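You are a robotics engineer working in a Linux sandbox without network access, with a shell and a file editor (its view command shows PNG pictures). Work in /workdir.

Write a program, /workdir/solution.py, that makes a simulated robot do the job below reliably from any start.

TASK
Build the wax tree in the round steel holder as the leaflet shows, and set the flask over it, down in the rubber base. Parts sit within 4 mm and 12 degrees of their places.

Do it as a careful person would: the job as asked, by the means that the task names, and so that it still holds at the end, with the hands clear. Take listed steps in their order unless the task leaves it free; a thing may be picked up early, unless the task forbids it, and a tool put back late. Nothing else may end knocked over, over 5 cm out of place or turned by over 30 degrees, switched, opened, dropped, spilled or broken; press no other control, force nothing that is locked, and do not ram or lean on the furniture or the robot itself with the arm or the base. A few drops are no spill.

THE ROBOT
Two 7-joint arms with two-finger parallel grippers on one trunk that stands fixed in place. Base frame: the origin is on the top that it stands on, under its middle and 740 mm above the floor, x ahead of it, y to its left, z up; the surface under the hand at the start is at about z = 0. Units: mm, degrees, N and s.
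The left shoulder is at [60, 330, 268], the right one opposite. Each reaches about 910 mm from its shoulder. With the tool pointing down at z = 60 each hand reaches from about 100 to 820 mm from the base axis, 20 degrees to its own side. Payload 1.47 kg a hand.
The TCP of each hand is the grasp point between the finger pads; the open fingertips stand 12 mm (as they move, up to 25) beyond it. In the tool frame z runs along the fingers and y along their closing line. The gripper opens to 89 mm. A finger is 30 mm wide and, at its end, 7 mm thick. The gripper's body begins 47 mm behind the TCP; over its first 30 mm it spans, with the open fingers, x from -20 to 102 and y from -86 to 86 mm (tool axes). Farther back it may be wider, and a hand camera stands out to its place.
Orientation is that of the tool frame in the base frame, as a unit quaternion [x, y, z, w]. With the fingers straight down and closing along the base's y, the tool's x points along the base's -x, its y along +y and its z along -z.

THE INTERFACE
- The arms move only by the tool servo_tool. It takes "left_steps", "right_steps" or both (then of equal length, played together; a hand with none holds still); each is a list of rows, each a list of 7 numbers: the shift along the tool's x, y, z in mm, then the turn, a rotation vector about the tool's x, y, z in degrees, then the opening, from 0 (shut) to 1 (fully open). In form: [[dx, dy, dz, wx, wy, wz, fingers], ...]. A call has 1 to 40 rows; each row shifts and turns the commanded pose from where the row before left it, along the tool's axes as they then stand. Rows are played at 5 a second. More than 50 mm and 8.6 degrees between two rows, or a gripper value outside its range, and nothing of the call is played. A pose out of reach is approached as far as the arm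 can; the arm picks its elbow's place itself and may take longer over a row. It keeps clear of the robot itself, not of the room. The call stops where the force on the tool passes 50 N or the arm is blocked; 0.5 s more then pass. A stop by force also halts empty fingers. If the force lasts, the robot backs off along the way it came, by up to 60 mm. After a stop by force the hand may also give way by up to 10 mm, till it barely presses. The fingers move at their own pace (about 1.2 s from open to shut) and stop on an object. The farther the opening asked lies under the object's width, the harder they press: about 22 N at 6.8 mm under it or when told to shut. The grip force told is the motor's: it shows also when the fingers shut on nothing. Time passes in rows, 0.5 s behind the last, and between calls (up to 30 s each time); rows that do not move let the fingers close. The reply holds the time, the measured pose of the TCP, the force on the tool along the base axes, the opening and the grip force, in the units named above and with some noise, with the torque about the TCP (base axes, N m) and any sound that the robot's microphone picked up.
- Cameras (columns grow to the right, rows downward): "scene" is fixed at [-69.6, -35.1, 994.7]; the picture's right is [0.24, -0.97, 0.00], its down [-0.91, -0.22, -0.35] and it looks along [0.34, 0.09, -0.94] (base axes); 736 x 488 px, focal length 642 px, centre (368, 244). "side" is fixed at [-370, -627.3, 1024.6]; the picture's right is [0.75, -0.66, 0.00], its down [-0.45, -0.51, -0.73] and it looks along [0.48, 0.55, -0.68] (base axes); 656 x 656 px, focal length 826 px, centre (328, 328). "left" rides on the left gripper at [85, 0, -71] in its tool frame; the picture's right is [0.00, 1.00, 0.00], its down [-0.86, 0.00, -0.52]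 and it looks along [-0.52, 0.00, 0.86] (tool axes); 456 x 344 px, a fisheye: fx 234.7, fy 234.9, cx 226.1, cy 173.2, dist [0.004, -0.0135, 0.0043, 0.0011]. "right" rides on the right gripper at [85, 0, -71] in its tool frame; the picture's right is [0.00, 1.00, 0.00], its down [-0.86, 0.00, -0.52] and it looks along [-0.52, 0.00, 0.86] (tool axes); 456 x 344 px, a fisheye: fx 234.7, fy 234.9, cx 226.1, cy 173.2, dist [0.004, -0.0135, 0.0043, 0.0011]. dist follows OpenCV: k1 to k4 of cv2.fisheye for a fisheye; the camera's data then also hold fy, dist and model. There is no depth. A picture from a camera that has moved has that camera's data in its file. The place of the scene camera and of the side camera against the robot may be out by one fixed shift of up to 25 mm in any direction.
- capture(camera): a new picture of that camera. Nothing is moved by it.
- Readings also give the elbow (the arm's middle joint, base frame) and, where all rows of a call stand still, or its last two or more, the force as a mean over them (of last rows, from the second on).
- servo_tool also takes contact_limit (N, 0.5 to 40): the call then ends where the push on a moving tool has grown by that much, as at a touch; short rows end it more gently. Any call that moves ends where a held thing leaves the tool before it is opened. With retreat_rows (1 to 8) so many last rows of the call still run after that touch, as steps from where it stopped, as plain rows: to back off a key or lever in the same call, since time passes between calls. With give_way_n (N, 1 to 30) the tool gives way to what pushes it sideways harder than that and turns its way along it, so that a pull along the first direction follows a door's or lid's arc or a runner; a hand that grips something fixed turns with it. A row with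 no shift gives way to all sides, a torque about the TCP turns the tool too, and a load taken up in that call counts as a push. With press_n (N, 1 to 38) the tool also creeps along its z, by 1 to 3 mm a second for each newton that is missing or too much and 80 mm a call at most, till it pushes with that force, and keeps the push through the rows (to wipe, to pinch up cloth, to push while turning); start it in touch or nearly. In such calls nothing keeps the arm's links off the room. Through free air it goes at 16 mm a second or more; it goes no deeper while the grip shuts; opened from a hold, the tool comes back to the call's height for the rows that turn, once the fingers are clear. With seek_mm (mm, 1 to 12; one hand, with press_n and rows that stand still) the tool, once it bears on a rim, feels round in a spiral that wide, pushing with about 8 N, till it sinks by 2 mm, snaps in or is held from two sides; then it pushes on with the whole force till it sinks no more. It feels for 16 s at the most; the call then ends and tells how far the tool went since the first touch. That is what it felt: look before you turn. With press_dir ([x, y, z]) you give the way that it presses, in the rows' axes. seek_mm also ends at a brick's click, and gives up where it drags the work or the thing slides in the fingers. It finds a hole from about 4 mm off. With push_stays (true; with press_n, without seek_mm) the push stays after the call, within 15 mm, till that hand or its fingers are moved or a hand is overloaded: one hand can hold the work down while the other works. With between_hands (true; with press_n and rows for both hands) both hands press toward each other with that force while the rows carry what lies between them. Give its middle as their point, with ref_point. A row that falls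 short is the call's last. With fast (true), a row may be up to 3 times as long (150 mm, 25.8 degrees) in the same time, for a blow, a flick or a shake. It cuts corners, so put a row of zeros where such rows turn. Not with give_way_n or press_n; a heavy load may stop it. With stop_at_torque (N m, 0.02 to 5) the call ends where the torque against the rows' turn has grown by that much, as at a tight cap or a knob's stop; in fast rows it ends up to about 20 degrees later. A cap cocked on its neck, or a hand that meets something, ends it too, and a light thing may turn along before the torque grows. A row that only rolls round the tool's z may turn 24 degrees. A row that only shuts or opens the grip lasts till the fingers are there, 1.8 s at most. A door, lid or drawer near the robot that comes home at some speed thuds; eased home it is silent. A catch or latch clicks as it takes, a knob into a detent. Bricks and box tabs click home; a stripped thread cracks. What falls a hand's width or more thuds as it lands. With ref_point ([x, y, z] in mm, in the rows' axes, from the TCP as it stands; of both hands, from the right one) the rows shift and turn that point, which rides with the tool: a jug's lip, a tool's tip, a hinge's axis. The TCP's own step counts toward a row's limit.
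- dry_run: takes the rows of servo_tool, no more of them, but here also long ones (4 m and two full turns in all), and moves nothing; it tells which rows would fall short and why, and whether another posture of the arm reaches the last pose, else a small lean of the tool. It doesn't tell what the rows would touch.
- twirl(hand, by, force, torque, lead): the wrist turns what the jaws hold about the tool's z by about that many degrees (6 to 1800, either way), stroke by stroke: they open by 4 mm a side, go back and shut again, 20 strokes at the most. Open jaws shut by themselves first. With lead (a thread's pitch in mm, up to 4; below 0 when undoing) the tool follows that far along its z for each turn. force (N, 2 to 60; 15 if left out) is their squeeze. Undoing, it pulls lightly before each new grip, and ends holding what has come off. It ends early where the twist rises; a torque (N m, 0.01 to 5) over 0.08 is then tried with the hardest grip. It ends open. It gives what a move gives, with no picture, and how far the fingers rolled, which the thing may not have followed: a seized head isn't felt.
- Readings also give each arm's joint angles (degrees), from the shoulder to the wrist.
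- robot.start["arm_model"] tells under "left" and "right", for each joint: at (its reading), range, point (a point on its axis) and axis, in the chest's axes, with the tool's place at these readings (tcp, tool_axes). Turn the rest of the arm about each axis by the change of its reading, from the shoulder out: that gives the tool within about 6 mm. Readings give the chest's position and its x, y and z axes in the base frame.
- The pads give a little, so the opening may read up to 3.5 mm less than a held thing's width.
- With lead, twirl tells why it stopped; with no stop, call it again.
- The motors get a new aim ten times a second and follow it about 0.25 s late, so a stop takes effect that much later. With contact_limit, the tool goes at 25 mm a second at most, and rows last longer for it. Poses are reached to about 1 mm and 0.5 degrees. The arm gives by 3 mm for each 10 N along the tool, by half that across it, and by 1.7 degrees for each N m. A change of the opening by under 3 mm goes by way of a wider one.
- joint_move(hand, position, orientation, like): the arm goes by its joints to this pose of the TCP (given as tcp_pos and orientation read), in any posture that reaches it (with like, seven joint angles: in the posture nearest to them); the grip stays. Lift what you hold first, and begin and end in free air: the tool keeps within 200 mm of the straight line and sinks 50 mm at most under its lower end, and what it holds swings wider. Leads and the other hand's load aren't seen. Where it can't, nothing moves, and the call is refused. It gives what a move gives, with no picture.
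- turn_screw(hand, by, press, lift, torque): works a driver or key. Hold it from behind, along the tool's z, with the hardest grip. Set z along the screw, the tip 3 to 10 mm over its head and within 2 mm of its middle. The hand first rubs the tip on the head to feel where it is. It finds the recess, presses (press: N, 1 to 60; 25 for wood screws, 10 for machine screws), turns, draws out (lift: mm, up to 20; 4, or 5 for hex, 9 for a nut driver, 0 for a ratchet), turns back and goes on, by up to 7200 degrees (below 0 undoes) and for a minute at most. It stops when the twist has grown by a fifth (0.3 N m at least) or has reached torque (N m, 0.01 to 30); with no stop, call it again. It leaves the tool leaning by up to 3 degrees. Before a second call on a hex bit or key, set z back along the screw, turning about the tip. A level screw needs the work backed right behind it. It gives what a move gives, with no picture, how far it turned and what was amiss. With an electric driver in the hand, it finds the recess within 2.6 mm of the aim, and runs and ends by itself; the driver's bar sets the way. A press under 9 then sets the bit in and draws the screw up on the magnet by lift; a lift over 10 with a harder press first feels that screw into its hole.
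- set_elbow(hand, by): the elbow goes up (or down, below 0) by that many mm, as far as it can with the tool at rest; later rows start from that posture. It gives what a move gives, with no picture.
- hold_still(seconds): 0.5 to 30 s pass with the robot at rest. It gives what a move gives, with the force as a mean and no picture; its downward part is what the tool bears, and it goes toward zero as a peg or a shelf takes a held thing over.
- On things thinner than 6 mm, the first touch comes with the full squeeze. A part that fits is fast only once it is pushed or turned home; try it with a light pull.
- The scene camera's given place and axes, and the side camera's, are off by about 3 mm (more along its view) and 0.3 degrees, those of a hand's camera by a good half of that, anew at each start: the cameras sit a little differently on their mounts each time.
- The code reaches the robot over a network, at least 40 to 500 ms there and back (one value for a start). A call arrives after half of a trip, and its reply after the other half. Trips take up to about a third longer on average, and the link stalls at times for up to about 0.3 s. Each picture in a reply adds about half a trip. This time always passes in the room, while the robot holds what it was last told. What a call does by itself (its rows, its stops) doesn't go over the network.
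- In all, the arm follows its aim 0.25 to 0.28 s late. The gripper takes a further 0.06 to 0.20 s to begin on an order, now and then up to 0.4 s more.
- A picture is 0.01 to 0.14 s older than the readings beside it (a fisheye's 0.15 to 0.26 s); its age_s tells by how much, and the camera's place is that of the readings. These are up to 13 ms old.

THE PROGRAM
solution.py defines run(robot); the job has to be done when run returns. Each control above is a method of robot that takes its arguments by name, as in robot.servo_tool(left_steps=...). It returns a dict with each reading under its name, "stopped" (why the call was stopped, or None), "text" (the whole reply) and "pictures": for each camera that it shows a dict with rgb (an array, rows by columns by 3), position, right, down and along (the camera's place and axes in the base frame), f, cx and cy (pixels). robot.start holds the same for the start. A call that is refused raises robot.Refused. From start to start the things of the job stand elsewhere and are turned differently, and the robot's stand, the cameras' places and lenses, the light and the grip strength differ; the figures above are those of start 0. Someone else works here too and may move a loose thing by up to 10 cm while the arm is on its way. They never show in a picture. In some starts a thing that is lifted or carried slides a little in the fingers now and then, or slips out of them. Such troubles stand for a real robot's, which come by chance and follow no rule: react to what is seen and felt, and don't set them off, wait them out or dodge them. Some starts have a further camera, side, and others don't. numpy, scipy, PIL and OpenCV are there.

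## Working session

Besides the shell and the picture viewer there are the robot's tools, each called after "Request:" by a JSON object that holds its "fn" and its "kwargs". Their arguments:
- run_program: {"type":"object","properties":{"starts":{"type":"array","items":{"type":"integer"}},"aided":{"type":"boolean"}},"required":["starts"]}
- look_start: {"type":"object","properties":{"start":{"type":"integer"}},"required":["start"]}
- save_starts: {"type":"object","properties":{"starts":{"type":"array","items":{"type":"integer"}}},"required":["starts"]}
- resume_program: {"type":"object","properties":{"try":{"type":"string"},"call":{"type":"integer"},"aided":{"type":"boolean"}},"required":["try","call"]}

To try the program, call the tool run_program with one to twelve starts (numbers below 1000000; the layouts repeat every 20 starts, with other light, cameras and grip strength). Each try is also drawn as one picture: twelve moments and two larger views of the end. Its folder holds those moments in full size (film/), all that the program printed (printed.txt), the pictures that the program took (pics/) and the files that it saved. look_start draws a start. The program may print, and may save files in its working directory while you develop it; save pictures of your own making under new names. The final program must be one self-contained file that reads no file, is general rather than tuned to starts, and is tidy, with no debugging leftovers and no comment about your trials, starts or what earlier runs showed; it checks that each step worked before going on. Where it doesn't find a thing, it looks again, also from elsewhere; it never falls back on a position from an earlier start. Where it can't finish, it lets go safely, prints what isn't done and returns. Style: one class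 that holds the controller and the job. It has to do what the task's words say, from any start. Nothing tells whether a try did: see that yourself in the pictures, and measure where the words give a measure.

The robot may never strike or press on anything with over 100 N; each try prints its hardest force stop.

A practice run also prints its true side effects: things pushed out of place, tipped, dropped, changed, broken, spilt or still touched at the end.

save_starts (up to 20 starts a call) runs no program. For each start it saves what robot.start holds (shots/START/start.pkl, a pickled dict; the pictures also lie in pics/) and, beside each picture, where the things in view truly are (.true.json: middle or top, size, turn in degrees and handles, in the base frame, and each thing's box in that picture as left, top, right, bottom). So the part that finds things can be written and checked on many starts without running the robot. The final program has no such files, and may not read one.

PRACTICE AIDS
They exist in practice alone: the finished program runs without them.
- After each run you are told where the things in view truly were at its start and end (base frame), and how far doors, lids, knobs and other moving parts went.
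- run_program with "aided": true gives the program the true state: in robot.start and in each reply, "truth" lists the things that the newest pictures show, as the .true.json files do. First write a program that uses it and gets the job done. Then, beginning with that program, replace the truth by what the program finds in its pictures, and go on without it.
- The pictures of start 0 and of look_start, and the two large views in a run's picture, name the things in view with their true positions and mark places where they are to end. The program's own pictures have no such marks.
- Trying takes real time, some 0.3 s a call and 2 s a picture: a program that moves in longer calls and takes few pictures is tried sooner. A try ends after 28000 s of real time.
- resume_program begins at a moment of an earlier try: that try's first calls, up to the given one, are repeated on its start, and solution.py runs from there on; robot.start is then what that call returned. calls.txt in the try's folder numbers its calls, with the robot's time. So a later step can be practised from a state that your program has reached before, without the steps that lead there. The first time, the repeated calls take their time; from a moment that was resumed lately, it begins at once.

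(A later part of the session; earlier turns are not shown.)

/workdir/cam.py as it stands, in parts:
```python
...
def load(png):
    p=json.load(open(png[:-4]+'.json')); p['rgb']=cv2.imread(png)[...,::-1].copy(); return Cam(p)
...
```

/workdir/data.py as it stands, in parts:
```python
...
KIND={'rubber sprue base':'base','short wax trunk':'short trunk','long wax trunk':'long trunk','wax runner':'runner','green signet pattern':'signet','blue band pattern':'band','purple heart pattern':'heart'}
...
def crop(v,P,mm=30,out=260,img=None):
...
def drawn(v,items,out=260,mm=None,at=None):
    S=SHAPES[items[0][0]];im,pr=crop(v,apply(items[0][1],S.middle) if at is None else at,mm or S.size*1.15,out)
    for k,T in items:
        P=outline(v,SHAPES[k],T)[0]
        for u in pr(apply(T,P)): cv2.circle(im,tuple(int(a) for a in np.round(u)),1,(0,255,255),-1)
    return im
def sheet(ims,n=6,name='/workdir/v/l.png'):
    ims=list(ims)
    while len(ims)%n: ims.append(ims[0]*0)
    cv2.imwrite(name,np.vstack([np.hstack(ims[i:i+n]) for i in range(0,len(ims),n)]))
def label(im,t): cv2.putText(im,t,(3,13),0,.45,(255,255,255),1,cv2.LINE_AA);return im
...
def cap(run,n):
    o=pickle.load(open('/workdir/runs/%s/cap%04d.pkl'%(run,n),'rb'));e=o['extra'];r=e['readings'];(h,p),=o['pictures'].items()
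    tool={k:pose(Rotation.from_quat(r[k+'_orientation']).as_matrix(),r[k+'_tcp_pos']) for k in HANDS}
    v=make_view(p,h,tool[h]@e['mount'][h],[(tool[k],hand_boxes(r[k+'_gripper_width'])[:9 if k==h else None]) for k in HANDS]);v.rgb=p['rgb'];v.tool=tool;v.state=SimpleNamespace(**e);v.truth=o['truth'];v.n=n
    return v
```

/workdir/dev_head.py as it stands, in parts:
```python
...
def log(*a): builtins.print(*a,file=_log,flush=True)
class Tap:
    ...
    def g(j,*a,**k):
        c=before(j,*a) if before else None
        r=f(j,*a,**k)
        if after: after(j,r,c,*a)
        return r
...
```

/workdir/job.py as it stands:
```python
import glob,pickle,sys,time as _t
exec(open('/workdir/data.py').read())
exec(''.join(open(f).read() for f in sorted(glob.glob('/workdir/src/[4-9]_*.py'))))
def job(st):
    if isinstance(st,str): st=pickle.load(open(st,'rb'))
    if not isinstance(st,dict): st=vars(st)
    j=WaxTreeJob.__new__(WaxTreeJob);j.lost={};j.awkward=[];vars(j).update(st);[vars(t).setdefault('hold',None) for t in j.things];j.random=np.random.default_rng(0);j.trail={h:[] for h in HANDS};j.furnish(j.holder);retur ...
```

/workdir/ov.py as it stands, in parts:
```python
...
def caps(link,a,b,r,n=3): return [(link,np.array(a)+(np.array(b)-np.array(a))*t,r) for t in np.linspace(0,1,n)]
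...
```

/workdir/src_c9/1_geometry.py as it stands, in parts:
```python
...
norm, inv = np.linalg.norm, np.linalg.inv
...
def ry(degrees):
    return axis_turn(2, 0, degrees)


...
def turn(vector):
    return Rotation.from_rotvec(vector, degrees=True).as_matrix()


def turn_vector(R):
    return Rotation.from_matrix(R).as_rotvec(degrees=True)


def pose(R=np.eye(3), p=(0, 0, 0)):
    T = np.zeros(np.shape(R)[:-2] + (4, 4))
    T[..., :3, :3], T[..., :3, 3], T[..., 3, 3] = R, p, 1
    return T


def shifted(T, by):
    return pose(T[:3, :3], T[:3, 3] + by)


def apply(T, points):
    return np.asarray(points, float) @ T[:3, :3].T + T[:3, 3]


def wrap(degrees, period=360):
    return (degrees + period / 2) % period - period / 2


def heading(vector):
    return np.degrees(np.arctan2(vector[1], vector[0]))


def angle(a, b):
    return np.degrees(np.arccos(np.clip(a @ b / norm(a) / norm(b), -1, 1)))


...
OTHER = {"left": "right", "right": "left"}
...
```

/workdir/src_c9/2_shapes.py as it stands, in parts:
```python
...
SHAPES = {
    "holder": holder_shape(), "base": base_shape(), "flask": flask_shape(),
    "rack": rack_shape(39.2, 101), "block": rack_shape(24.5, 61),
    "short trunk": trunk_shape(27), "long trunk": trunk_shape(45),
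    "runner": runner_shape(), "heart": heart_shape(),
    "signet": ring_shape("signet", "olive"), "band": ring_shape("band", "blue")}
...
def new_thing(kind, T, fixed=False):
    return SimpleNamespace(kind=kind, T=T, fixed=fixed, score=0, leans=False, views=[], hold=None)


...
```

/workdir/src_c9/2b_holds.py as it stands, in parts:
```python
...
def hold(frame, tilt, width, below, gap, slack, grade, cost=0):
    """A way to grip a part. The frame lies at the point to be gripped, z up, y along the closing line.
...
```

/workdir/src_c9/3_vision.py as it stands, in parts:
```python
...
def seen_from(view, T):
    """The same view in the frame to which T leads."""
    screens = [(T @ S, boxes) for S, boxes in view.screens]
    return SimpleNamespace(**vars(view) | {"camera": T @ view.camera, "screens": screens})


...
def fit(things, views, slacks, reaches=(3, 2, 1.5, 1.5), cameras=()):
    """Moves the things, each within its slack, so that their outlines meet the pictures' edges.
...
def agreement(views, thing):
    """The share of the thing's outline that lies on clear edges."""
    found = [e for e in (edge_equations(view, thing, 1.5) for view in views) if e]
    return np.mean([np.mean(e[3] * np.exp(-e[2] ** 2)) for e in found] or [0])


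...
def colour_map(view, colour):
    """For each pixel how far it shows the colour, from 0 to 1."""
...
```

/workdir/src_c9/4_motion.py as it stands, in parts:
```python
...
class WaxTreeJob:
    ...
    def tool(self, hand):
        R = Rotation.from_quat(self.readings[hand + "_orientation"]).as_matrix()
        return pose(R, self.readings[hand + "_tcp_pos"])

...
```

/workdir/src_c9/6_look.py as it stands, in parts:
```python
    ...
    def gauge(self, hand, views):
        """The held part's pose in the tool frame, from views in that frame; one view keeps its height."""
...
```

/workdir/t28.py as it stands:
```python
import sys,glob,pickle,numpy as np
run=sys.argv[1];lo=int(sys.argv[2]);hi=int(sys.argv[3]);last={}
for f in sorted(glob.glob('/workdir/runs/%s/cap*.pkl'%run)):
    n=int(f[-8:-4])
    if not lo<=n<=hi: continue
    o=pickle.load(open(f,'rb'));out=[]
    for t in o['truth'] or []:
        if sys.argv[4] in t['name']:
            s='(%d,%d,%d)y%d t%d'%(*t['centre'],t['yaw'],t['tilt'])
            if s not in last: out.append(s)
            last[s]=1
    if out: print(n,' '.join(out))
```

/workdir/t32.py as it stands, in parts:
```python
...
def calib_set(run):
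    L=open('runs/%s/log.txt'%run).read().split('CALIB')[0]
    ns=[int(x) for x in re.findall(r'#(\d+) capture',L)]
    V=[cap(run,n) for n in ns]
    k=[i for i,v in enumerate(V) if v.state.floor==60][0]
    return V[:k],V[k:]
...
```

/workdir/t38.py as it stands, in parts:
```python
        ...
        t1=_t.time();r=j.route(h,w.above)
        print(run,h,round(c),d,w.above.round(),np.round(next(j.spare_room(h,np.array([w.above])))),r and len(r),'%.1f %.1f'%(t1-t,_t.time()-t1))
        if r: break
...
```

View /workdir/v/l.png

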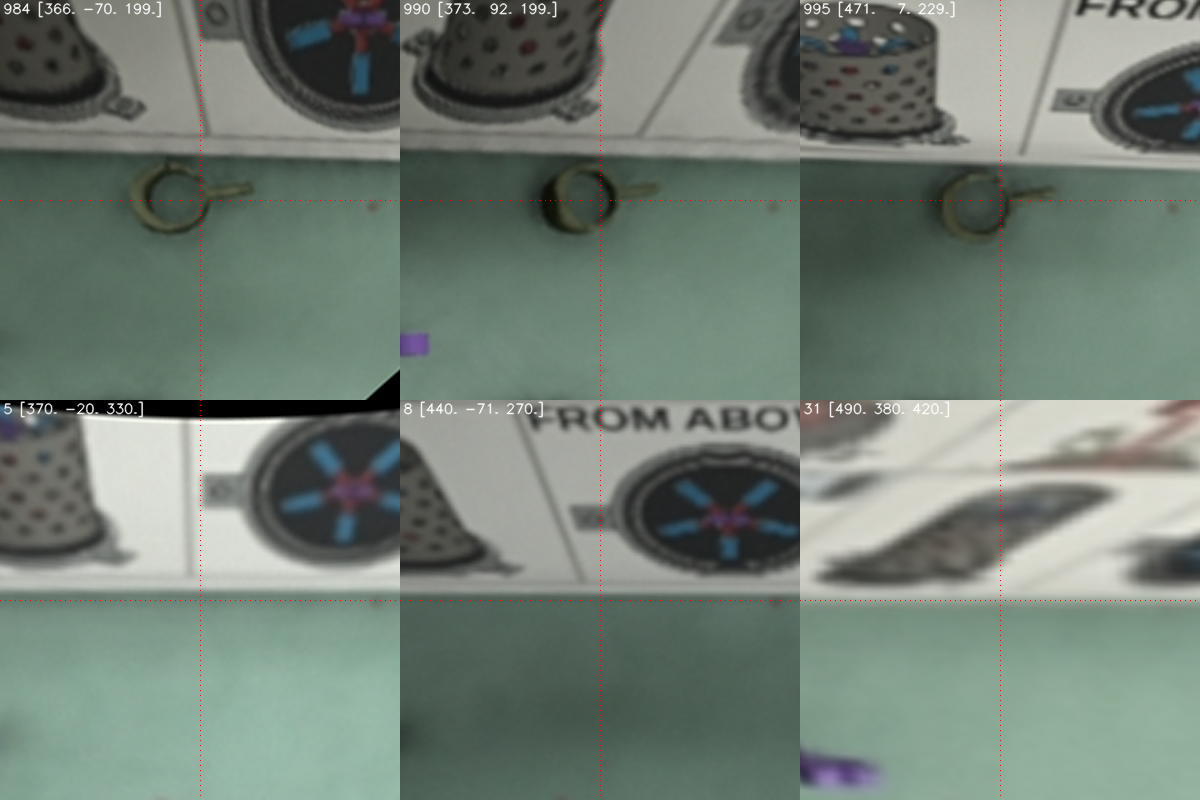

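```bash
cd /workdir && cat > t63.py <<'E'
exec(open('/workdir/job.py').read())
ims=[]
for a in sys.argv[1:]:
    run,ns=a.split(':')
    for n in map(int,ns.split(',')):
        v=cap(run,n);c=v.state.holder+[0,0,12]
        im,pr=crop(v,c,62,300);ims.append(label(im,'%s %d'%(run,n)))
        m=(np.clip(colour_map(v,'olive'),0,1)*255).astype(np.uint8)
        ims.append(crop(v,c,62,300,cv2.cvtColor(m,cv2.COLOR_GRAY2BGR))[0])
sheet(ims,4)
E
for r in 019_start4 023_start18 023_start16 023_start12; do echo $r; grep -A14 -m1 "left the tool" runs/$r/log.txt | grep capture | tr -d '\n'; echo; done; python t28.py 019_start4 215 300 signet;  python t28.py 023_start18 370 450 signet; python t28.py 023_start16 945 1000 band; python t63.py 027_start19:298,301,304,307,310,998
```

```text
019_start4
   #225 capture left   #228 capture left   #231 capture left   #234 capture left
023_start18
   #382 capture right   #387 capture left   #390 capture left
023_start16
   #955 capture left   #958 capture left   #961 capture left
023_start12
   #150 capture left   #153 capture left   #156 capture left   #159 capture left
217 (214,244,4)y80 t85 (222,339,4)y65 t85 (332,213,4)y81 t85 (463,-86,433)y20 t7 (367,141,4)y25 t85
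225 (420,26,4)y-169 t85
256 (454,-79,432)y-72 t55
260 (463,-82,435)y21 t15
370 (453,80,430)y-108 t43 (107,86,13)y-97 t113 (462,-49,4)y107 t85 (361,-51,13)y-79 t84 (300,77,4)y-151 t85
373 (463,84,435)y160 t4
382 (301,113,4)y92 t85 (303,79,4)y-160 t85
955 (252,214,25)y0 t0 (252,174,25)y0 t0 (252,134,25)y0 t0 (252,94,25)y0 t0 (245,55,28)y1 t26
975 (251,216,25)y0 t0 (252,176,25)y0 t0 (252,136,25)y0 t0 (252,96,25)y0 t0 (465,-75,433)y32 t40
980 (308,-55,157)y-144 t21
986 (308,-54,105)y-144 t21
992 (379,24,4)y98 t90
```

View /workdir/v/l.png

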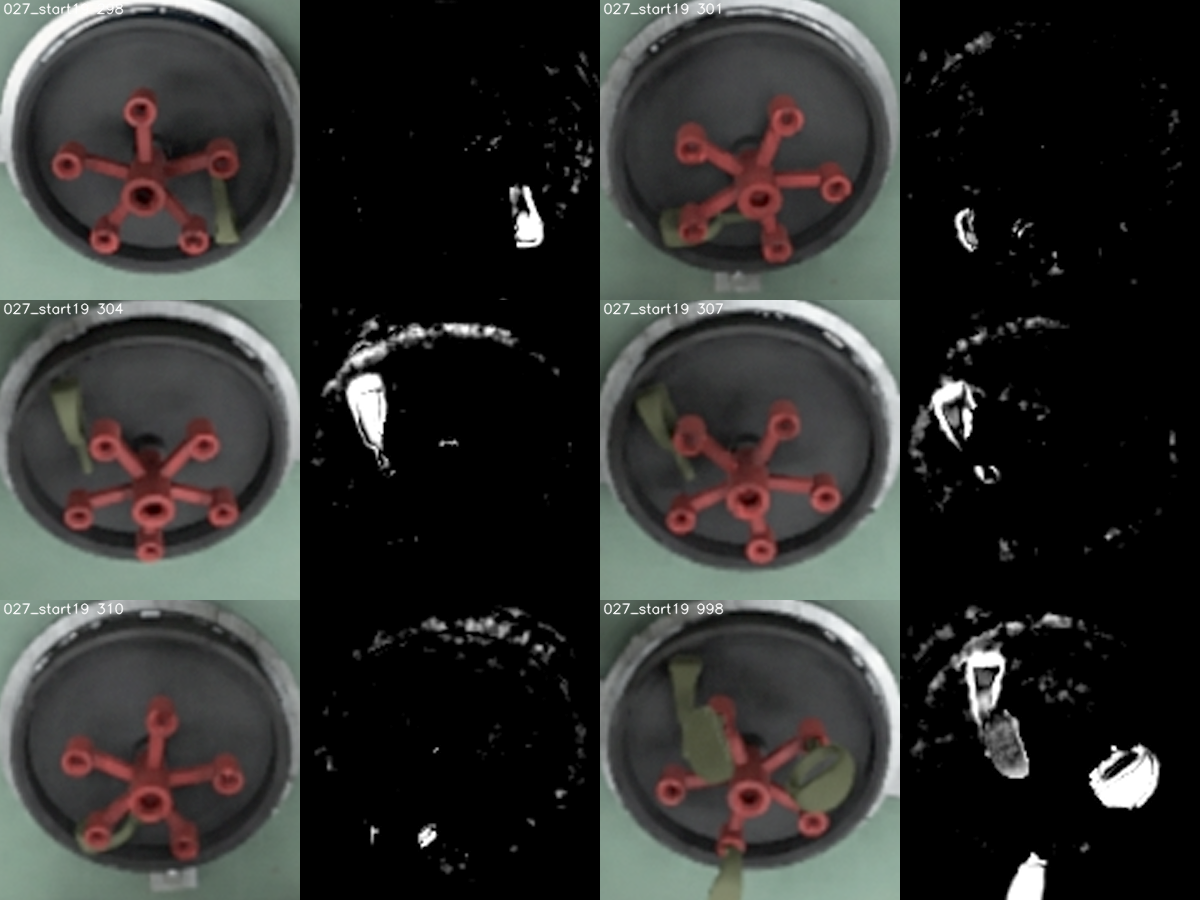

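```bash
cd /workdir && cat > t64.py <<'E'
exec(open('/workdir/job.py').read())
import re
out=[]
for f in sorted(glob.glob('runs/019*/log.txt')+glob.glob('runs/023*/log.txt')+glob.glob('runs/027*/log.txt')):
    run=f[5:-8]
    for l in open(f):
        m=re.match(r' GAUGE #(\d+) 2 (signet|band|heart) agree ([\d.]+)',l)
        if not m: continue
        n=int(m[1]);V=[cap(run,n-1),cap(run,n)];s=V[0].state;h=V[0].hand;load=s.load[h];tool=V[0].tool[h]
        T=tool@load.T;tr=[u for v in V for u in v.truth or [] if KIND.get(u['name'])==m[2] and norm(np.array(u['centre'])-apply(T,[0,0,20]))<25]
        if not tr: continue
        a=np.arange(-30,30,.1);tilt=np.array([angle((tool[:3,:3]@ry(x)@load.T[:3,:3])[:,2],Z) for x in a])
        ok=a[abs(tilt-tr[0]['tilt'])<=.5]
        views=[seen_from(v,inv(tool)) for v in V]
        for v in views: v.state=None;v.truth=None
        out.append(dict(run=run,n=n,kind=m[2],views=views,load=load,hand=h,tool=tool,truth=tr[0],ok=ok,tilts=(a,tilt)))
pickle.dump(out,open('q5.pkl','wb'));print(len(out))
for o in out[:400:8]: print(o['run'],o['n'],o['kind'],o['hand'],o['truth']['tilt'],o['truth']['yaw'],o['ok'][[0,-1]] if len(o['ok']) else None,len(o['ok']))
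E
OMP_NUM_THREADS=1 python t64.py; ls -la q5.pkl; python - <<'E'
import pickle
o=pickle.load(open('/workdir/runs/027_start1/cap0310.pkl','rb'));print([t for t in o['truth'] if 'signet' in t['name']][:2])
E
```

```text
255
019_start0 253 signet right 30 160.0 [-6.7  0.7] 75
019_start0 736 band right 30 160.0 [-5.5 -0.5] 51
019_start10 415 signet left 33 -161.0 [-18.5  12.6] 51
019_start11 222 signet left 30 20.0 [-6.7  0.9] 77
019_start11 737 band left 30 19.0 [-7.8  2.4] 103
019_start2 732 band right 31 160.0 [-12.    6.2] 106
019_start3 370 signet right 29 160.0 None 0
019_start6 574 signet left 34 -161.0 [-18.6  15.8] 47
019_start6 964 band right 31 161.0 [-11.2   5.2] 165
019_start7 320 signet left 31 -161.0 [-13.2   7.4] 82
019_start7 842 band left 32 22.0 [-15.8  10.1] 62
019_start8 645 band left 30 -160.0 [-6.7  0.3] 71
019_start9 348 signet right 31 -19.0 [-11.9   6.4] 103
019_start9 744 heart left 29 -160.0 None 0
023_start11 713 band right 30 161.0 [-5.7  0.4] 62
023_start15 304 signet right 29 162.0 None 0
023_start15 742 band left 38 31.0 [-1.3  0.3] 17
023_start16 701 signet left 29 -162.0 None 0
023_start16 1292 heart left 30 -161.0 [-3.8 -1.8] 21
023_start18 531 signet left 39 31.0 [0.3 1.9] 17
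023_start3 301 signet right 30 161.0 [-7.6  2. ] 97
023_start4 807 band left 30 20.0 [-6.8  1.4] 83
023_start5 383 signet right 31 161.0 [-12.1   6. ] 108
023_start5 1023 band right 30 -19.0 [-6.8  1.4] 83
027_start1 535 signet right 31 161.0 [-12.    6.1] 105
027_start1 1052 band right 30 -20.0 [-7.5  2.3] 99
027_start13 699 band left 31 -160.0 [-12.3   6.8] 95
027_start14 382 signet right 31 -20.0 [-11.    5.3] 164
027_start14 812 heart right 29 -20.0 None 0
027_start17 747 band right 30 -20.0 [-7.6  2. ] 97
027_start19 291 signet left 35 8.0 [-0.7  1.3] 21
027_start3 629 signet right 29 161.0 None 0
-rw-r--r-- 1 agent agent 1203998270 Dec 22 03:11 q5.pkl
[{'name': 'green signet pattern', 'centre': [368.0, 243.0, 4.0], 'size': [23.0, 11.0, 40.0], 'yaw': 104.0, 'tilt': 85, 'foot_top_z': [-4.0, 11.0]}, {'name': 'green signet pattern', 'centre': [473.0, 197.0, 4.0], 'size': [23.0, 11.0, 40.0], 'yaw': -148.0, 'tilt': 85, 'foot_top_z': [-4.0, 11.0]}]
```

```bash
cd /workdir && cat > t64.py <<'E'
exec(open('/workdir/job.py').read())
import re
out=[]
def raw(run,n):
    o=pickle.load(open('runs/%s/cap%04d.pkl'%(run,n),'rb'));return o
for f in sorted(glob.glob('runs/019*/log.txt')+glob.glob('runs/023*/log.txt')+glob.glob('runs/027*/log.txt')):
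    run=f[5:-8];L=open(f).read().split('\n')
    for i,l in enumerate(L):
        m=re.match(r' GAUGE #(\d+) 2 (signet|band|heart) agree ([\d.]+)',l)
        if not m: continue
        n=int(m[1]);caps=[n-1,n]
        for k in L[i+1:]:
            c=re.match(r'   #(\d+) capture',k)
            if c: caps.append(int(c[1]));break
            if 'SETBACK' in k: break
        V=[cap(run,c) for c in caps];s=V[0].state;h=V[0].hand;load=s.load[h];tool=V[0].tool[h]
        a=np.arange(-30,30,.1);err=np.zeros(len(a));cnt=0;cen=[]
        for v in V:
            T=v.tool[h]@load.T
            tr=[u for u in v.truth or [] if KIND.get(u['name'])==m[2] and norm(np.array(u['centre'])-apply(T,[0,0,20]))<12]
            if tr:
                R=v.tool[h][:3,:3]@ry(a)@load.T[:3,:3];cnt+=1
                err+=(np.degrees(np.arccos(R[:,2,2]))-tr[0]['tilt'])**2+wrap(heading(R[:,:,0].T)-tr[0]['yaw'],180)**2*(R[:,2,0]**2<.5)
                cen.append(apply(inv(v.tool[h]),tr[0]['centre']))
        if cnt<2: continue
        views=[seen_from(v,inv(tool)) for v in V[:2]]
        for v in views:
            v.state=v.truth=None;v.colour=v.colour.astype(np.float16)
        out.append(dict(run=run,n=n,kind=m[2],views=views,load=load,hand=h,true=a[err.argmin()],rms=(err.min()/cnt)**.5,cnt=cnt,centre=np.mean(cen,0)))
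pickle.dump(out,open('q5.pkl','wb'));print(len(out))
for k in('signet','band','heart'):
    A=np.array([(o['true'],o['rms']) for o in out if o['kind']==k]);print(k,len(A),np.percentile(A[:,0],[0,5,25,50,75,95,100]),np.percentile(A[:,1],[50,90,100]))
E
OMP_NUM_THREADS=1 python t64.py
cat > t65.py <<'E'
exec(open('/workdir/job.py').read())
D=pickle.load(open('q5.pkl','rb'))
for o in D:
    for v in o['views']: v.colour=v.colour.astype(np.float32)
def evaluate(g,kinds=('signet','band','heart'),show=2.5):
    for k in kinds:
        E=[];t=_t.process_time()
        for o in D:
            if o['kind']!=k or o['rms']>1.5: continue
            j=SimpleNamespace(load={'h':o['load']})
            T=g(j,'h',o['views']);e=turn_vector(T[:3,:3]@o['load'].T[:3,:3].T)[1]-o['true'];E.append(e);o['T']=T
            if abs(e)>show: print('   ',o['run'],o['n'],o['hand'],'true %.1f err %.1f agree %.2f'%(o['true'],e,agreement(o['views'],new_thing(k,T))))
        E=np.array(E);print(k,len(E),'mean %.2f sd %.2f'%(E.mean(),E.std()),'pct',np.percentile(abs(E),[50,90,97,100]),'%.2fs'%((_t.process_time()-t)/len(E)))
if __name__=='__main__' and len(sys.argv)>1: evaluate(WaxTreeJob.gauge)
E
OMP_NUM_THREADS=1 python t65.py 1
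```

```text
255
signet 137 [-5.5  -3.98 -0.9   0.    1.    4.84  8.4 ] [0.74 2.43 3.87]
band 94 [-5.3  -1.6  -0.5  -0.05  0.48  1.54 24.3 ] [0.46 0.71 1.99]
heart 24 [-1.   -1.   -0.42  0.6   0.9   1.27  1.3 ] [0.67 1.27 1.39]
    023_start19 315 left true 2.6 err -2.8 agree 0.46
    027_start1 311 left true 5.7 err -8.3 agree 0.41
    027_start1 342 left true 7.2 err -8.5 agree 0.45
    027_start1 375 left true 8.4 err -7.9 agree 0.43
    027_start1 406 left true 7.6 err -7.7 agree 0.43
    027_start1 436 left true 7.7 err -7.5 agree 0.43
signet 107 mean -0.27 sd 1.92 pct [0.54 1.41 7.65 8.53] 0.16s
    023_start16 976 left true 24.3 err -20.8 agree 0.51
band 93 mean -0.28 sd 2.26 pct [ 0.67  1.19  1.33 20.76] 0.27s
heart 24 mean -0.30 sd 0.85 pct [0.84 1.14 1.44 1.56] 0.51s
```

```bash
cd /workdir && cat > t66.py <<'E'
exec(open('/workdir/t65.py').read().replace("__main__","x"))
ims=[]
for o in D:
    if o['kind']=='signet' and o['rms']>1.5: print(o['run'],o['n'],o['hand'],o['cnt'],'%.1f %.1f'%(o['true'],o['rms']),end=' | ')
for o in D:
    if o['run']=='027_start1' and o['n'] in (311,375):
        j=SimpleNamespace(load={'h':o['load']});T=WaxTreeJob.gauge(j,'h',o['views'])
        c=o['load'].hold.contact;Tt=pose(ry(o['true'])@o['load'].T[:3,:3]);Tt=shifted(Tt,o['centre']-apply(Tt,[0,0,20.2]))
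        for v in o['views']:
            for P in (T,Tt): ims.append(drawn(v,[('signet',P)],300,30))
sheet(ims,4)
E
OMP_NUM_THREADS=1 python t66.py
```

```text
019_start0 402 right 3 5.6 1.6 | 019_start10 345 right 3 1.3 3.0 | 019_start10 415 left 3 0.1 2.4 | 019_start11 356 right 3 -0.4 2.0 | 019_start2 450 left 3 1.6 3.7 | 019_start6 564 left 3 1.5 3.9 | 019_start6 574 left 3 2.7 2.9 | 019_start6 584 left 3 1.9 1.8 | 019_start7 247 left 3 -0.1 2.6 | 019_start7 476 left 3 -1.9 3.7 | 019_start7 555 left 3 0.8 3.1 | 019_start8 204 left 3 4.5 1.7 | 019_start8 270 right 3 -3.8 2.7 | 019_start8 437 left 3 1.2 1.6 | 019_start8 525 left 3 -3.0 1.5 | 019_start9 409 right 3 -0.1 2.0 | 023_start11 379 right 3 -4.9 1.9 | 023_start13 287 left 3 -4.3 2.2 | 023_start15 233 left 3 -2.2 2.4 | 023_start15 375 left 3 3.7 1.6 | 023_start15 468 left 3 -2.0 2.8 | 023_start16 363 right 3 -0.9 1.6 | 023_start16 681 left 3 -0.1 3.0 | 023_start16 691 left 3 -2.1 2.7 | 023_start4 430 right 3 -4.7 2.0 | 023_start4 519 right 3 -5.5 3.7 | 027_start1 603 right 3 0.5 2.5 | 027_start1 697 right 3 3.7 2.8 | 027_start3 236 left 3 -2.7 1.6 | 027_start3 314 left 3 -0.6 2.1 | 
```

View /workdir/v/l.png

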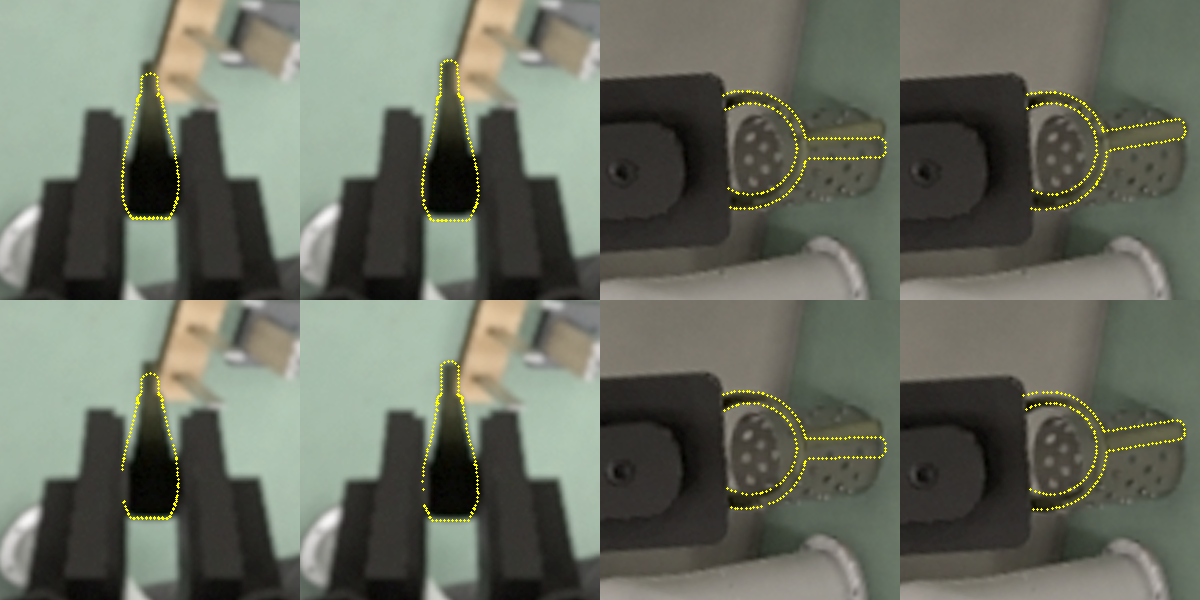

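```bash
cd /workdir && cat > t67.py <<'E'
exec(open('/workdir/t65.py').read().replace("__main__","x"))
def mk(pen,reaches,slackr,pivs,thr=1):
    def g(j,hand,views):
        load=j.load[hand];frame=pose(ry(heading(load.T[[2,0],2])))
        V=[seen_from(v,inv(frame)) for v in views];contact=load.hold.contact;slack=np.array(load.hold.slack,float)
        slack[3:]=np.maximum(slack[3:],slackr)
        def fitted(T,r):
            t=new_thing(load.kind,inv(frame)@T);fit([t],V,[slack],r);return agreement(V,t),frame@t.T
        first=fitted(load.T,(4,3,2,1.5,1.5));trials=[first]
        if first[0]<.5:
            for p,sh in list(itertools.product((0,12,-12,24,-24),(0*X,4*X,-4*X,4*Z,-4*Z)))[1:]:
                a,T=fitted(pose(ry(p),contact+sh)@shifted(load.T,-contact),(4,3,2,1.5,1.5));trials.append((a-.05,T))
        a,T=max(trials,key=lambda t:t[0]);trials=[(a,T)];m=apply(T,SHAPES[load.kind].middle)
        for p in pivs:
            a,U=fitted(pose(ry(p),m)@shifted(T,-m),reaches);trials.append((a-pen,U))
        return max(trials,key=lambda t:t[0])[1]
    return g
for o in D:
    if o['rms']<4: o['rms']=0
for args in eval(sys.argv[1]):
    print(args);evaluate(mk(*args),('signet',),3)
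E
(OMP_NUM_THREADS=1 python t67.py "[(0,(2,1.5,1.5),(0,0,0),()),(0,(2,1.5,1.5),(0,0,0),(4,-4,8,-8,12,-12))]" > o1.txt &
OMP_NUM_THREADS=1 python t67.py "[(0,(2,1.5,1.5),(1,4,2),(4,-4,8,-8,12,-12))]" > o2.txt; wait); cat o1.txt o2.txt
```

```text
(0, (2, 1.5, 1.5), (0, 0, 0), ())
    019_start10 415 left true 0.1 err -3.0 agree 0.48
    019_start2 450 left true 1.6 err -3.7 agree 0.46
    019_start7 247 left true -0.1 err -3.0 agree 0.49
    019_start7 476 left true -1.9 err 4.0 agree 0.49
    019_start7 555 left true 0.8 err 3.9 agree 0.51
    023_start15 468 left true -2.0 err 3.5 agree 0.54
    023_start4 519 right true -5.5 err 3.1 agree 0.49
    027_start1 311 left true 5.7 err -8.3 agree 0.41
    027_start1 342 left true 7.2 err -8.5 agree 0.45
    027_start1 375 left true 8.4 err -7.9 agree 0.43
    027_start1 406 left true 7.6 err -7.7 agree 0.43
    027_start1 436 left true 7.7 err -7.5 agree 0.43
    027_start1 697 right true 3.7 err -3.7 agree 0.52
signet 137 mean -0.20 sd 2.08 pct [0.89 2.83 7.25 8.53] 0.24s
(0, (2, 1.5, 1.5), (0, 0, 0), (4, -4, 8, -8, 12, -12))
    019_start10 415 left true 0.1 err -3.5 agree 0.53
    019_start2 450 left true 1.6 err -4.1 agree 0.49
    019_start7 247 left true -0.1 err -3.4 agree 0.51
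    019_start7 476 left true -1.9 err 3.9 agree 0.53
    019_start7 555 left true 0.8 err 4.1 agree 0.55
    023_start15 468 left true -2.0 err 3.2 agree 0.57
    023_start19 226 left true -1.6 err -3.9 agree 0.55
    023_start19 315 left true 2.6 err -4.1 agree 0.53
    023_start4 519 right true -5.5 err 3.2 agree 0.50
    027_start1 241 left true -0.7 err -8.0 agree 0.44
    027_start1 311 left true 5.7 err -9.4 agree 0.41
    027_start1 342 left true 7.2 err -8.5 agree 0.45
    027_start1 375 left true 8.4 err -9.6 agree 0.43
    027_start1 406 left true 7.6 err -8.9 agree 0.43
    027_start1 436 left true 7.7 err -7.5 agree 0.43
    027_start1 603 right true 0.5 err 3.5 agree 0.51
    027_start1 697 right true 3.7 err -3.8 agree 0.53
signet 137 mean -0.33 sd 2.33 pct [0.89 3.41 7.95 9.65] 0.45s
(0, (2, 1.5, 1.5), (1, 4, 2), (4, -4, 8, -8, 12, -12))
    019_start2 450 left true 1.6 err -3.4 agree 0.50
    019_start7 476 left true -1.9 err 4.0 agree 0.53
    019_start7 555 left true 0.8 err 3.6 agree 0.64
    023_start15 233 left true -2.2 err -3.2 agree 0.66
    023_start15 468 left true -2.0 err 3.1 agree 0.63
    023_start19 226 left true -1.6 err -4.3 agree 0.59
    027_start1 241 left true -0.7 err -8.0 agree 0.46
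    027_start1 342 left true 7.2 err -9.8 agree 0.47
    027_start1 375 left true 8.4 err -8.0 agree 0.43
    027_start1 406 left true 7.6 err -8.4 agree 0.44
    027_start1 697 right true 3.7 err -3.3 agree 0.54
signet 137 mean -0.19 sd 2.01 pct [0.86 2.71 4.3  9.83] 0.35s
```

```bash
cd /workdir && cat > t68.py <<'E'
exec(open('/workdir/t65.py').read().replace("__main__","x"))
import re
from scipy.optimize import least_squares
for o in D:
    if o['kind']!='signet': continue
    run,n=o['run'],o['n'];L=open('runs/%s/log.txt'%run).read();L=L[L.index(' GAUGE #%d 2'%n):]
    L=re.split('SETBACK|LETGO',L)[0];caps=[n-1]+[int(c) for c in re.findall(r'#(\d+) capture',L)][:1];load=o['load'];h=o['hand'];obs=[]
    for c in caps:
        v=cap(run,c);T=v.tool[h]@load.T
        tr=[u for u in v.truth or [] if KIND.get(u['name'])=='signet' and norm(np.array(u['centre'])-apply(T,[0,0,20]))<12]
        if tr: obs.append((v.tool[h][:3,:3],tr[0]))
    F=ry(heading(load.T[[2,0],2]))
    def res(w):
        r=[]
        for R,u in obs:
            M=R@turn(F@w)@load.T[:3,:3];r+=[angle(M[:,2],Z)-u['tilt'],wrap(heading(M[:,0])-u['yaw'],180)]
        return np.r_[r,w*.1]
    s=least_squares(res,[.1,o['true'],.1]);o['w']=s.x
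    j=SimpleNamespace(load={'h':load});T=WaxTreeJob.gauge(j,'h',o['views']);g=F.T@turn_vector(T[:3,:3]@load.T[:3,:3].T)
    if o['rms']>1.2: print(run,n,h,'rms %.1f'%o['rms'],'true',s.x.round(1),'res',s.fun[:-3].round(1),'gauge',g.round(1),'w',load.width,[u['tilt'] for _,u in obs],load.hold.cost)
pickle.dump({(o['run'],o['n']):o['w'] for o in D if 'w' in o},open('q6.pkl','wb'))
E
OMP_NUM_THREADS=1 python t68.py
```

```text
019_start0 402 right rms 1.6 true [-2.3  3.  -1.1] res [-0.1  0.   0.1 -0. ] gauge [-0.2  3.  -0.1] w 11.0 [33, 2] 0
019_start10 216 left rms 1.3 true [ 1.4 -0.3 -0.2] res [-0.2  0.2  0.2 -0.1] gauge [ 0.2  0.1 -0.1] w 10.9 [32, 1] 0
019_start10 345 right rms 3.0 true [ 3.5  3.2 -0.2] res [ 0.3  0.   0.3 -0. ] gauge [ 0.2  4.  -0.2] w 10.8 [27, 3] 0
019_start10 415 left rms 2.4 true [ 2.9 -2.2  0.9] res [-0.  0.  0. -0.] gauge [ 0.2 -2.9 -0.1] w 10.9 [33, 3] 0
019_start11 356 right rms 2.0 true [-2.3 -2.3 -0.9] res [-0.2 -0.   0.2  0. ] gauge [-0.2 -2.6 -0. ] w 10.7 [33, 2] 0
019_start11 547 right rms 1.3 true [-1.5  0.4 -0.3] res [-0.2  0.1  0.2 -0.1] gauge [-0.2  0.2 -0.1] w 10.9 [32, 1] 0
019_start2 450 left rms 3.7 true [ 4.3 -1.7  0.7] res [-0.3 -0.   0.2  0. ] gauge [ 0.1 -2.1 -0.2] w 10.3 [35, 4] 0
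019_start6 349 left rms 1.5 true [ 1.1  0.3 -1.1] res [-0.4 -0.2  0.4  0.1] gauge [-0.1  0.3 -0.1] w 10.9 [32, 1] 0
019_start6 564 left rms 3.9 true [ 4.1 -1.5  0.5] res [-0.7  0.2  0.7 -0.1] gauge [ 0.1 -1.3 -0.1] w 11.0 [35, 3] 0
019_start6 574 left rms 2.9 true [3.4 0.2 0.2] res [-0.2 -0.   0.2  0. ] gauge [-0.   0.1  0. ] w 11.0 [34, 3] 0
019_start6 584 left rms 1.8 true [ 2.1  0.7 -0.2] res [-0.1 -0.1  0.1  0. ] gauge [-0.1  0.2  0. ] w 11.0 [33, 2] 0
019_start7 247 left rms 2.6 true [ 3.  -3.6  1.9] res [ 0.2  0.  -0.2 -0. ] gauge [ 0.3 -3.1 -0. ] w 10.6 [33, 3] 0
019_start7 476 left rms 3.7 true [-4.4  1.8 -1.7] res [ 0.3 -0.1  0.2  0.1] gauge [-0.1  2.1  0.1] w 10.9 [26, 4] 0
019_start7 555 left rms 3.1 true [-4.1  3.2 -0.5] res [ 0.  -0.1 -0.   0.1] gauge [-0.2  4.7  0.2] w 10.8 [27, 4] 0
019_start8 204 left rms 1.7 true [2.3 2.1 0.7] res [-0.1 -0.   0.1  0. ] gauge [ 0.2  2.3 -0.1] w 10.8 [33, 2] 0
019_start8 270 right rms 2.7 true [ 3.2 -2.6  0.3] res [ 0.1 -0.1  0.1  0.1] gauge [ 0.2 -1.4 -0.1] w 10.9 [27, 3] 0
019_start8 437 left rms 1.6 true [-2.   2.8 -1. ] res [ 0.  -0.1  0.   0.1] gauge [-0.2  3.6  0. ] w 10.7 [29, 2] 0
019_start8 525 left rms 1.5 true [ 1.3 -4.2  1.1] res [-0.2  0.1  0.2 -0.1] gauge [ 0.2 -3.8 -0. ] w 11.0 [32, 1] 0
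019_start9 409 right rms 2.0 true [-2.2 -2.5 -1. ] res [-0.1 -0.1  0.1  0.1] gauge [-0.2 -2.   0. ] w 10.8 [33, 2] 0
023_start11 379 right rms 1.9 true [ 2.3 -4.1  0.4] res [ 0.  -0.1  0.   0.1] gauge [ 0.3 -3.1  0. ] w 10.8 [28, 2] 0
023_start11 560 right rms 1.3 true [-1.3  0.5 -0. ] res [-0.3  0.3  0.4 -0.2] gauge [-0.2  0.   0.1] w 10.8 [32, 1] 0
023_start13 287 left rms 2.2 true [-2.2 -2.5 -1.2] res [ 0.2  0.1  0.2 -0. ] gauge [-0.2 -2.4  0. ] w 10.9 [28, 2] 0
023_start15 233 left rms 2.4 true [ 2.3 -4.3  1.8] res [-0.2  0.   0.2 -0. ] gauge [ 0.3 -4.9 -0.1] w 10.6 [33, 2] 0
023_start15 375 left rms 1.6 true [-1.6  4.7 -0.5] res [ 0.5  0.3  0.5 -0.2] gauge [-0.3  5.4 -0.1] w 10.6 [29, 1] 0
023_start15 468 left rms 2.8 true [-3.2 -0.1 -1.3] res [ 0.2  0.1  0.2 -0.1] gauge [-0.2  1.5 -0. ] w 10.8 [27, 3] 0
023_start16 363 right rms 1.6 true [-1.5  0.4  1. ] res [-0.2  0.1  0.2 -0.1] gauge [-0.2 -0.   0.1] w 10.8 [32, 1] 0
023_start16 459 right rms 1.3 true [ 1.2 -3.   1.1] res [ 0.1  0.   0.1 -0. ] gauge [ 0.1 -3.5  0. ] w 11.0 [29, 1] 0
023_start16 567 right rms 1.3 true [-1.7  0.5 -0.8] res [ 0.1 -0.2 -0.2  0.2] gauge [-0.2 -0.6 -0. ] w 10.8 [32, 2] 0
023_start16 681 left rms 3.0 true [-3.2 -1.4  0.1] res [ 0.3 -0.1  0.2  0.1] gauge [-0.  -1.9  0.2] w 10.6 [27, 3] 0
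023_start16 691 left rms 2.7 true [-3.  -1.1  0.2] res [ 0.1  0.1  0.1 -0.1] gauge [-0.2  0.   0.1] w 10.6 [27, 3] 0
023_start19 315 left rms 1.3 true [2.8 0.5 0.8] res [-0.2  0.1  0.1 -0.1] gauge [ 0.6 -0.2 -0.1] w 10.7 [41, 2] 44
023_start4 430 right rms 2.0 true [ 2.1 -3.   1. ] res [ 0.2 -0.1  0.2  0.1] gauge [ 0.1 -2.7  0. ] w 10.8 [28, 2] 0
023_start4 519 right rms 3.7 true [ 4.2 -3.   1.2] res [ 0.1 -0.1  0.1  0.1] gauge [ 0.1 -2.4 -0.1] w 11.0 [26, 4] 0
027_start1 603 right rms 2.5 true [3.  3.8 0.7] res [ 0.2  0.2  0.1 -0.2] gauge [ 0.1  3.  -0.2] w 11.0 [28, 3] 0
027_start1 697 right rms 2.8 true [-3.8  0.5 -0. ] res [ 0.2 -0.  -0.3  0. ] gauge [-0.1  0.   0.1] w 10.3 [34, 4] 0
027_start13 584 right rms 1.3 true [0.9 0.7 0.4] res [ 0.4 -0.7  0.5  0.6] gauge [ 0.3  1.1 -0. ] w 10.9 [29, 0] 0
027_start14 308 left rms 1.4 true [ 1.5 -2.4  0.9] res [-0.2  0.1  0.2 -0.1] gauge [ 0.2 -2.5 -0. ] w 10.9 [32, 1] 0
027_start3 236 left rms 1.6 true [ 1.6 -3.7  0.8] res [-0.3  0.   0.3 -0. ] gauge [ 0.2 -3.8 -0.1] w 10.8 [32, 1] 0
027_start3 314 left rms 2.1 true [-2.3  1.5 -1.2] res [ 0.2 -0.1  0.2  0.1] gauge [-0.   1.6 -0.1] w 10.9 [28, 2] 0
027_start3 629 right rms 1.3 true [1.4 0.7 0.8] res [ 0.1  0.   0.  -0. ] gauge [ 0.3  0.9 -0.1] w 11.0 [29, 1] 0
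```

```bash
cd /workdir && cat > t69.py <<'E'
exec(open('/workdir/t65.py').read().replace("__main__","x"))
W=pickle.load(open('q6.pkl','rb'))
def ev(g,show=2.2):
    E=[];t=_t.process_time()
    for o in D:
        if o['kind']!='signet': continue
        load=o['load'];F=ry(heading(load.T[[2,0],2]));T=g(SimpleNamespace(load={'h':load}),'h',o['views'])
        e=F.T@turn_vector(T[:3,:3]@load.T[:3,:3].T)-W[o['run'],o['n']];E.append(e)
        if norm(e[:2])>show: print('   ',o['run'],o['n'],o['hand'],'true',W[o['run'],o['n']],'err',e,'agree %.2f'%agreement(o['views'],new_thing('signet',T)))
    E=np.array(E);print('mean',E.mean(0),'sd',E.std(0),'pct',np.percentile(norm(E[:,:2],axis=1),[50,90,95,100]),'%.2fs'%((_t.process_time()-t)/len(E)),flush=True)
def mk(slack,pivs,pen=0,r2=(2,1.5,1.5)):
    def g(j,hand,views):
        load=j.load[hand];frame=pose(ry(heading(load.T[[2,0],2])))
        V=[seen_from(v,inv(frame)) for v in views];contact=load.hold.contact
        def fitted(T,r):
            t=new_thing(load.kind,inv(frame)@T);fit([t],V,[slack],r);return agreement(V,t),frame@t.T
        trials=[fitted(load.T,(4,3,2,1.5,1.5))]
        a,T=trials[0];m=apply(T,SHAPES[load.kind].middle)
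        for p in pivs:
            a,U=fitted(pose(turn(frame[:3,:3]@p),m)@shifted(T,-m),r2);trials.append((a-pen,U))
        return max(trials,key=lambda t:t[0])[1]
    return g
if __name__=='__main__':
  for args in eval(sys.argv[1]):
    print(args);ev(mk(*args))
E
(OMP_NUM_THREADS=1 python t69.py "[([2,.15,2,.3,2,.3],()),([2,.5,2,3,4,1],())]" > o1.txt &
OMP_NUM_THREADS=1 python t69.py "[([2,.5,2,3,4,1],(4*X,-4*X,6*Y,-6*Y),.02)]" > o2.txt; wait); tail -1 o1.txt >/dev/null; grep -v "^   " o1.txt | head -2; sed -n '/, 3, 4, 1/,$p' o1.txt; cat o2.txt
```

```text
([2, 0.15, 2, 0.3, 2, 0.3], ())
mean [-0.09 -0.16 -0.04] sd [1.43 1.71 0.57] pct [1.   3.4  4.29 8.8 ] 0.05s
([2, 0.5, 2, 3, 4, 1], ())
    019_start2 295 right true [ 0.28  0.38 -0.13] err [-3.46  0.34  0.41] agree 0.59
    019_start6 349 left true [ 1.1   0.35 -1.08] err [-2.7  -0.22  0.45] agree 0.48
    019_start6 564 left true [ 4.08 -1.55  0.55] err [-2.46  0.3  -0.63] agree 0.51
    019_start6 574 left true [3.4  0.15 0.16] err [-3.28 -0.09 -0.22] agree 0.52
    019_start6 584 left true [ 2.08  0.72 -0.17] err [-3.25 -0.76  0.42] agree 0.48
    027_start1 311 left true [-0.64  6.03 -0.13] err [ 1.22 -8.99 -0.88] agree 0.46
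    027_start1 342 left true [-0.51  7.45 -0.09] err [ 0.97 -8.73 -0.68] agree 0.46
    027_start1 375 left true [-0.5   8.51 -0.01] err [ 0.81 -8.05 -0.19] agree 0.43
    027_start1 406 left true [-1.47  7.78  0.15] err [ 1.85 -7.91 -0.54] agree 0.44
    027_start1 436 left true [-1.53  8.07 -0.15] err [ 1.55 -7.99 -0.43] agree 0.45
mean [ 0.06 -0.19 -0.42] sd [0.86 1.67 0.62] pct [0.65 1.72 3.29 9.07] 0.05s
([2, 0.5, 2, 3, 4, 1], (array([4., 0., 0.]), array([-4., -0., -0.]), array([0., 6., 0.]), array([-0., -6., -0.])), 0.02)
    019_start2 295 right true [ 0.28  0.38 -0.13] err [-3.46  0.34  0.41] agree 0.59
    019_start6 349 left true [ 1.1   0.35 -1.08] err [-3.95 -0.28 -0.24] agree 0.52
    019_start6 564 left true [ 4.08 -1.55  0.55] err [-2.46  0.3  -0.63] agree 0.51
    019_start6 574 left true [3.4  0.15 0.16] err [-3.28 -0.09 -0.22] agree 0.52
    019_start6 584 left true [ 2.08  0.72 -0.17] err [-3.25 -0.76  0.42] agree 0.48
    027_start1 241 left true [-0.25 -0.57 -0.19] err [ 0.99 -4.16 -1.69] agree 0.48
    027_start1 311 left true [-0.64  6.03 -0.13] err [ 1.22 -8.99 -0.88] agree 0.46
    027_start1 342 left true [-0.51  7.45 -0.09] err [ 1.22 -8.99 -1.39] agree 0.48
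    027_start1 375 left true [-0.5   8.51 -0.01] err [ 0.81 -8.05 -0.19] agree 0.43
    027_start1 406 left true [-1.47  7.78  0.15] err [ 1.85 -7.91 -0.54] agree 0.44
    027_start1 436 left true [-1.53  8.07 -0.15] err [ 1.55 -7.99 -0.43] agree 0.45
mean [ 0.09 -0.26 -0.48] sd [0.92 1.71 0.69] pct [0.7  1.98 3.57 9.07] 0.19s
```

```bash
cd /workdir && python - <<'E'
exec(open('/workdir/job.py').read())
ims=[]
for run,n in (('027_start1',311),('027_start1',603),('027_start3',236),('027_start13',584),('027_start14',308),('027_start3',629)):
    v=cap(run,n);ims.append(label(np.ascontiguousarray(np.clip((v.rgb[...,::-1]/255.)**.7*255,0,255).astype(np.uint8)),'%s %d %s'%(run,n,v.hand)))
    print(v.hand,v.camera[:3,3],v.camera[:3,2],v.tool[OTHER[v.hand]][:3,3],v.tool[OTHER[v.hand]][:3,:3].round(2).tolist())
sheet(ims,3)
E
```

```text
right [ 513.94 -183.63  501.35] [-0.63  0.27 -0.73] [454.9 -64.1 456.4] [[0.94, 0.27, 0.2], [0.33, -0.82, -0.47], [0.04, 0.51, -0.86]]
left [514.05 184.14 499.51] [-0.63 -0.27 -0.73] [454.6  63.4 455.8] [[0.94, -0.27, 0.2], [-0.33, -0.82, 0.47], [0.04, -0.51, -0.86]]
right [ 515.3  -184.48  504.15] [-0.63  0.27 -0.73] [455.2 -64.3 455.6] [[0.94, 0.26, 0.2], [0.33, -0.82, -0.46], [0.04, 0.5, -0.86]]
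left [515.96 184.75 503.66] [-0.63 -0.28 -0.73] [455.1  64.  455.8] [[0.94, -0.27, 0.2], [-0.34, -0.82, 0.46], [0.04, -0.5, -0.86]]
right [ 515.88 -183.23  500.32] [-0.63  0.27 -0.73] [455.2 -63.6 456. ] [[0.94, 0.27, 0.2], [0.34, -0.82, -0.46], [0.04, 0.51, -0.86]]
left [516.61 185.08 503.1 ] [-0.63 -0.27 -0.73] [455.1  64.2 456.6] [[0.94, -0.27, 0.2], [-0.33, -0.82, 0.47], [0.04, -0.51, -0.86]]
```

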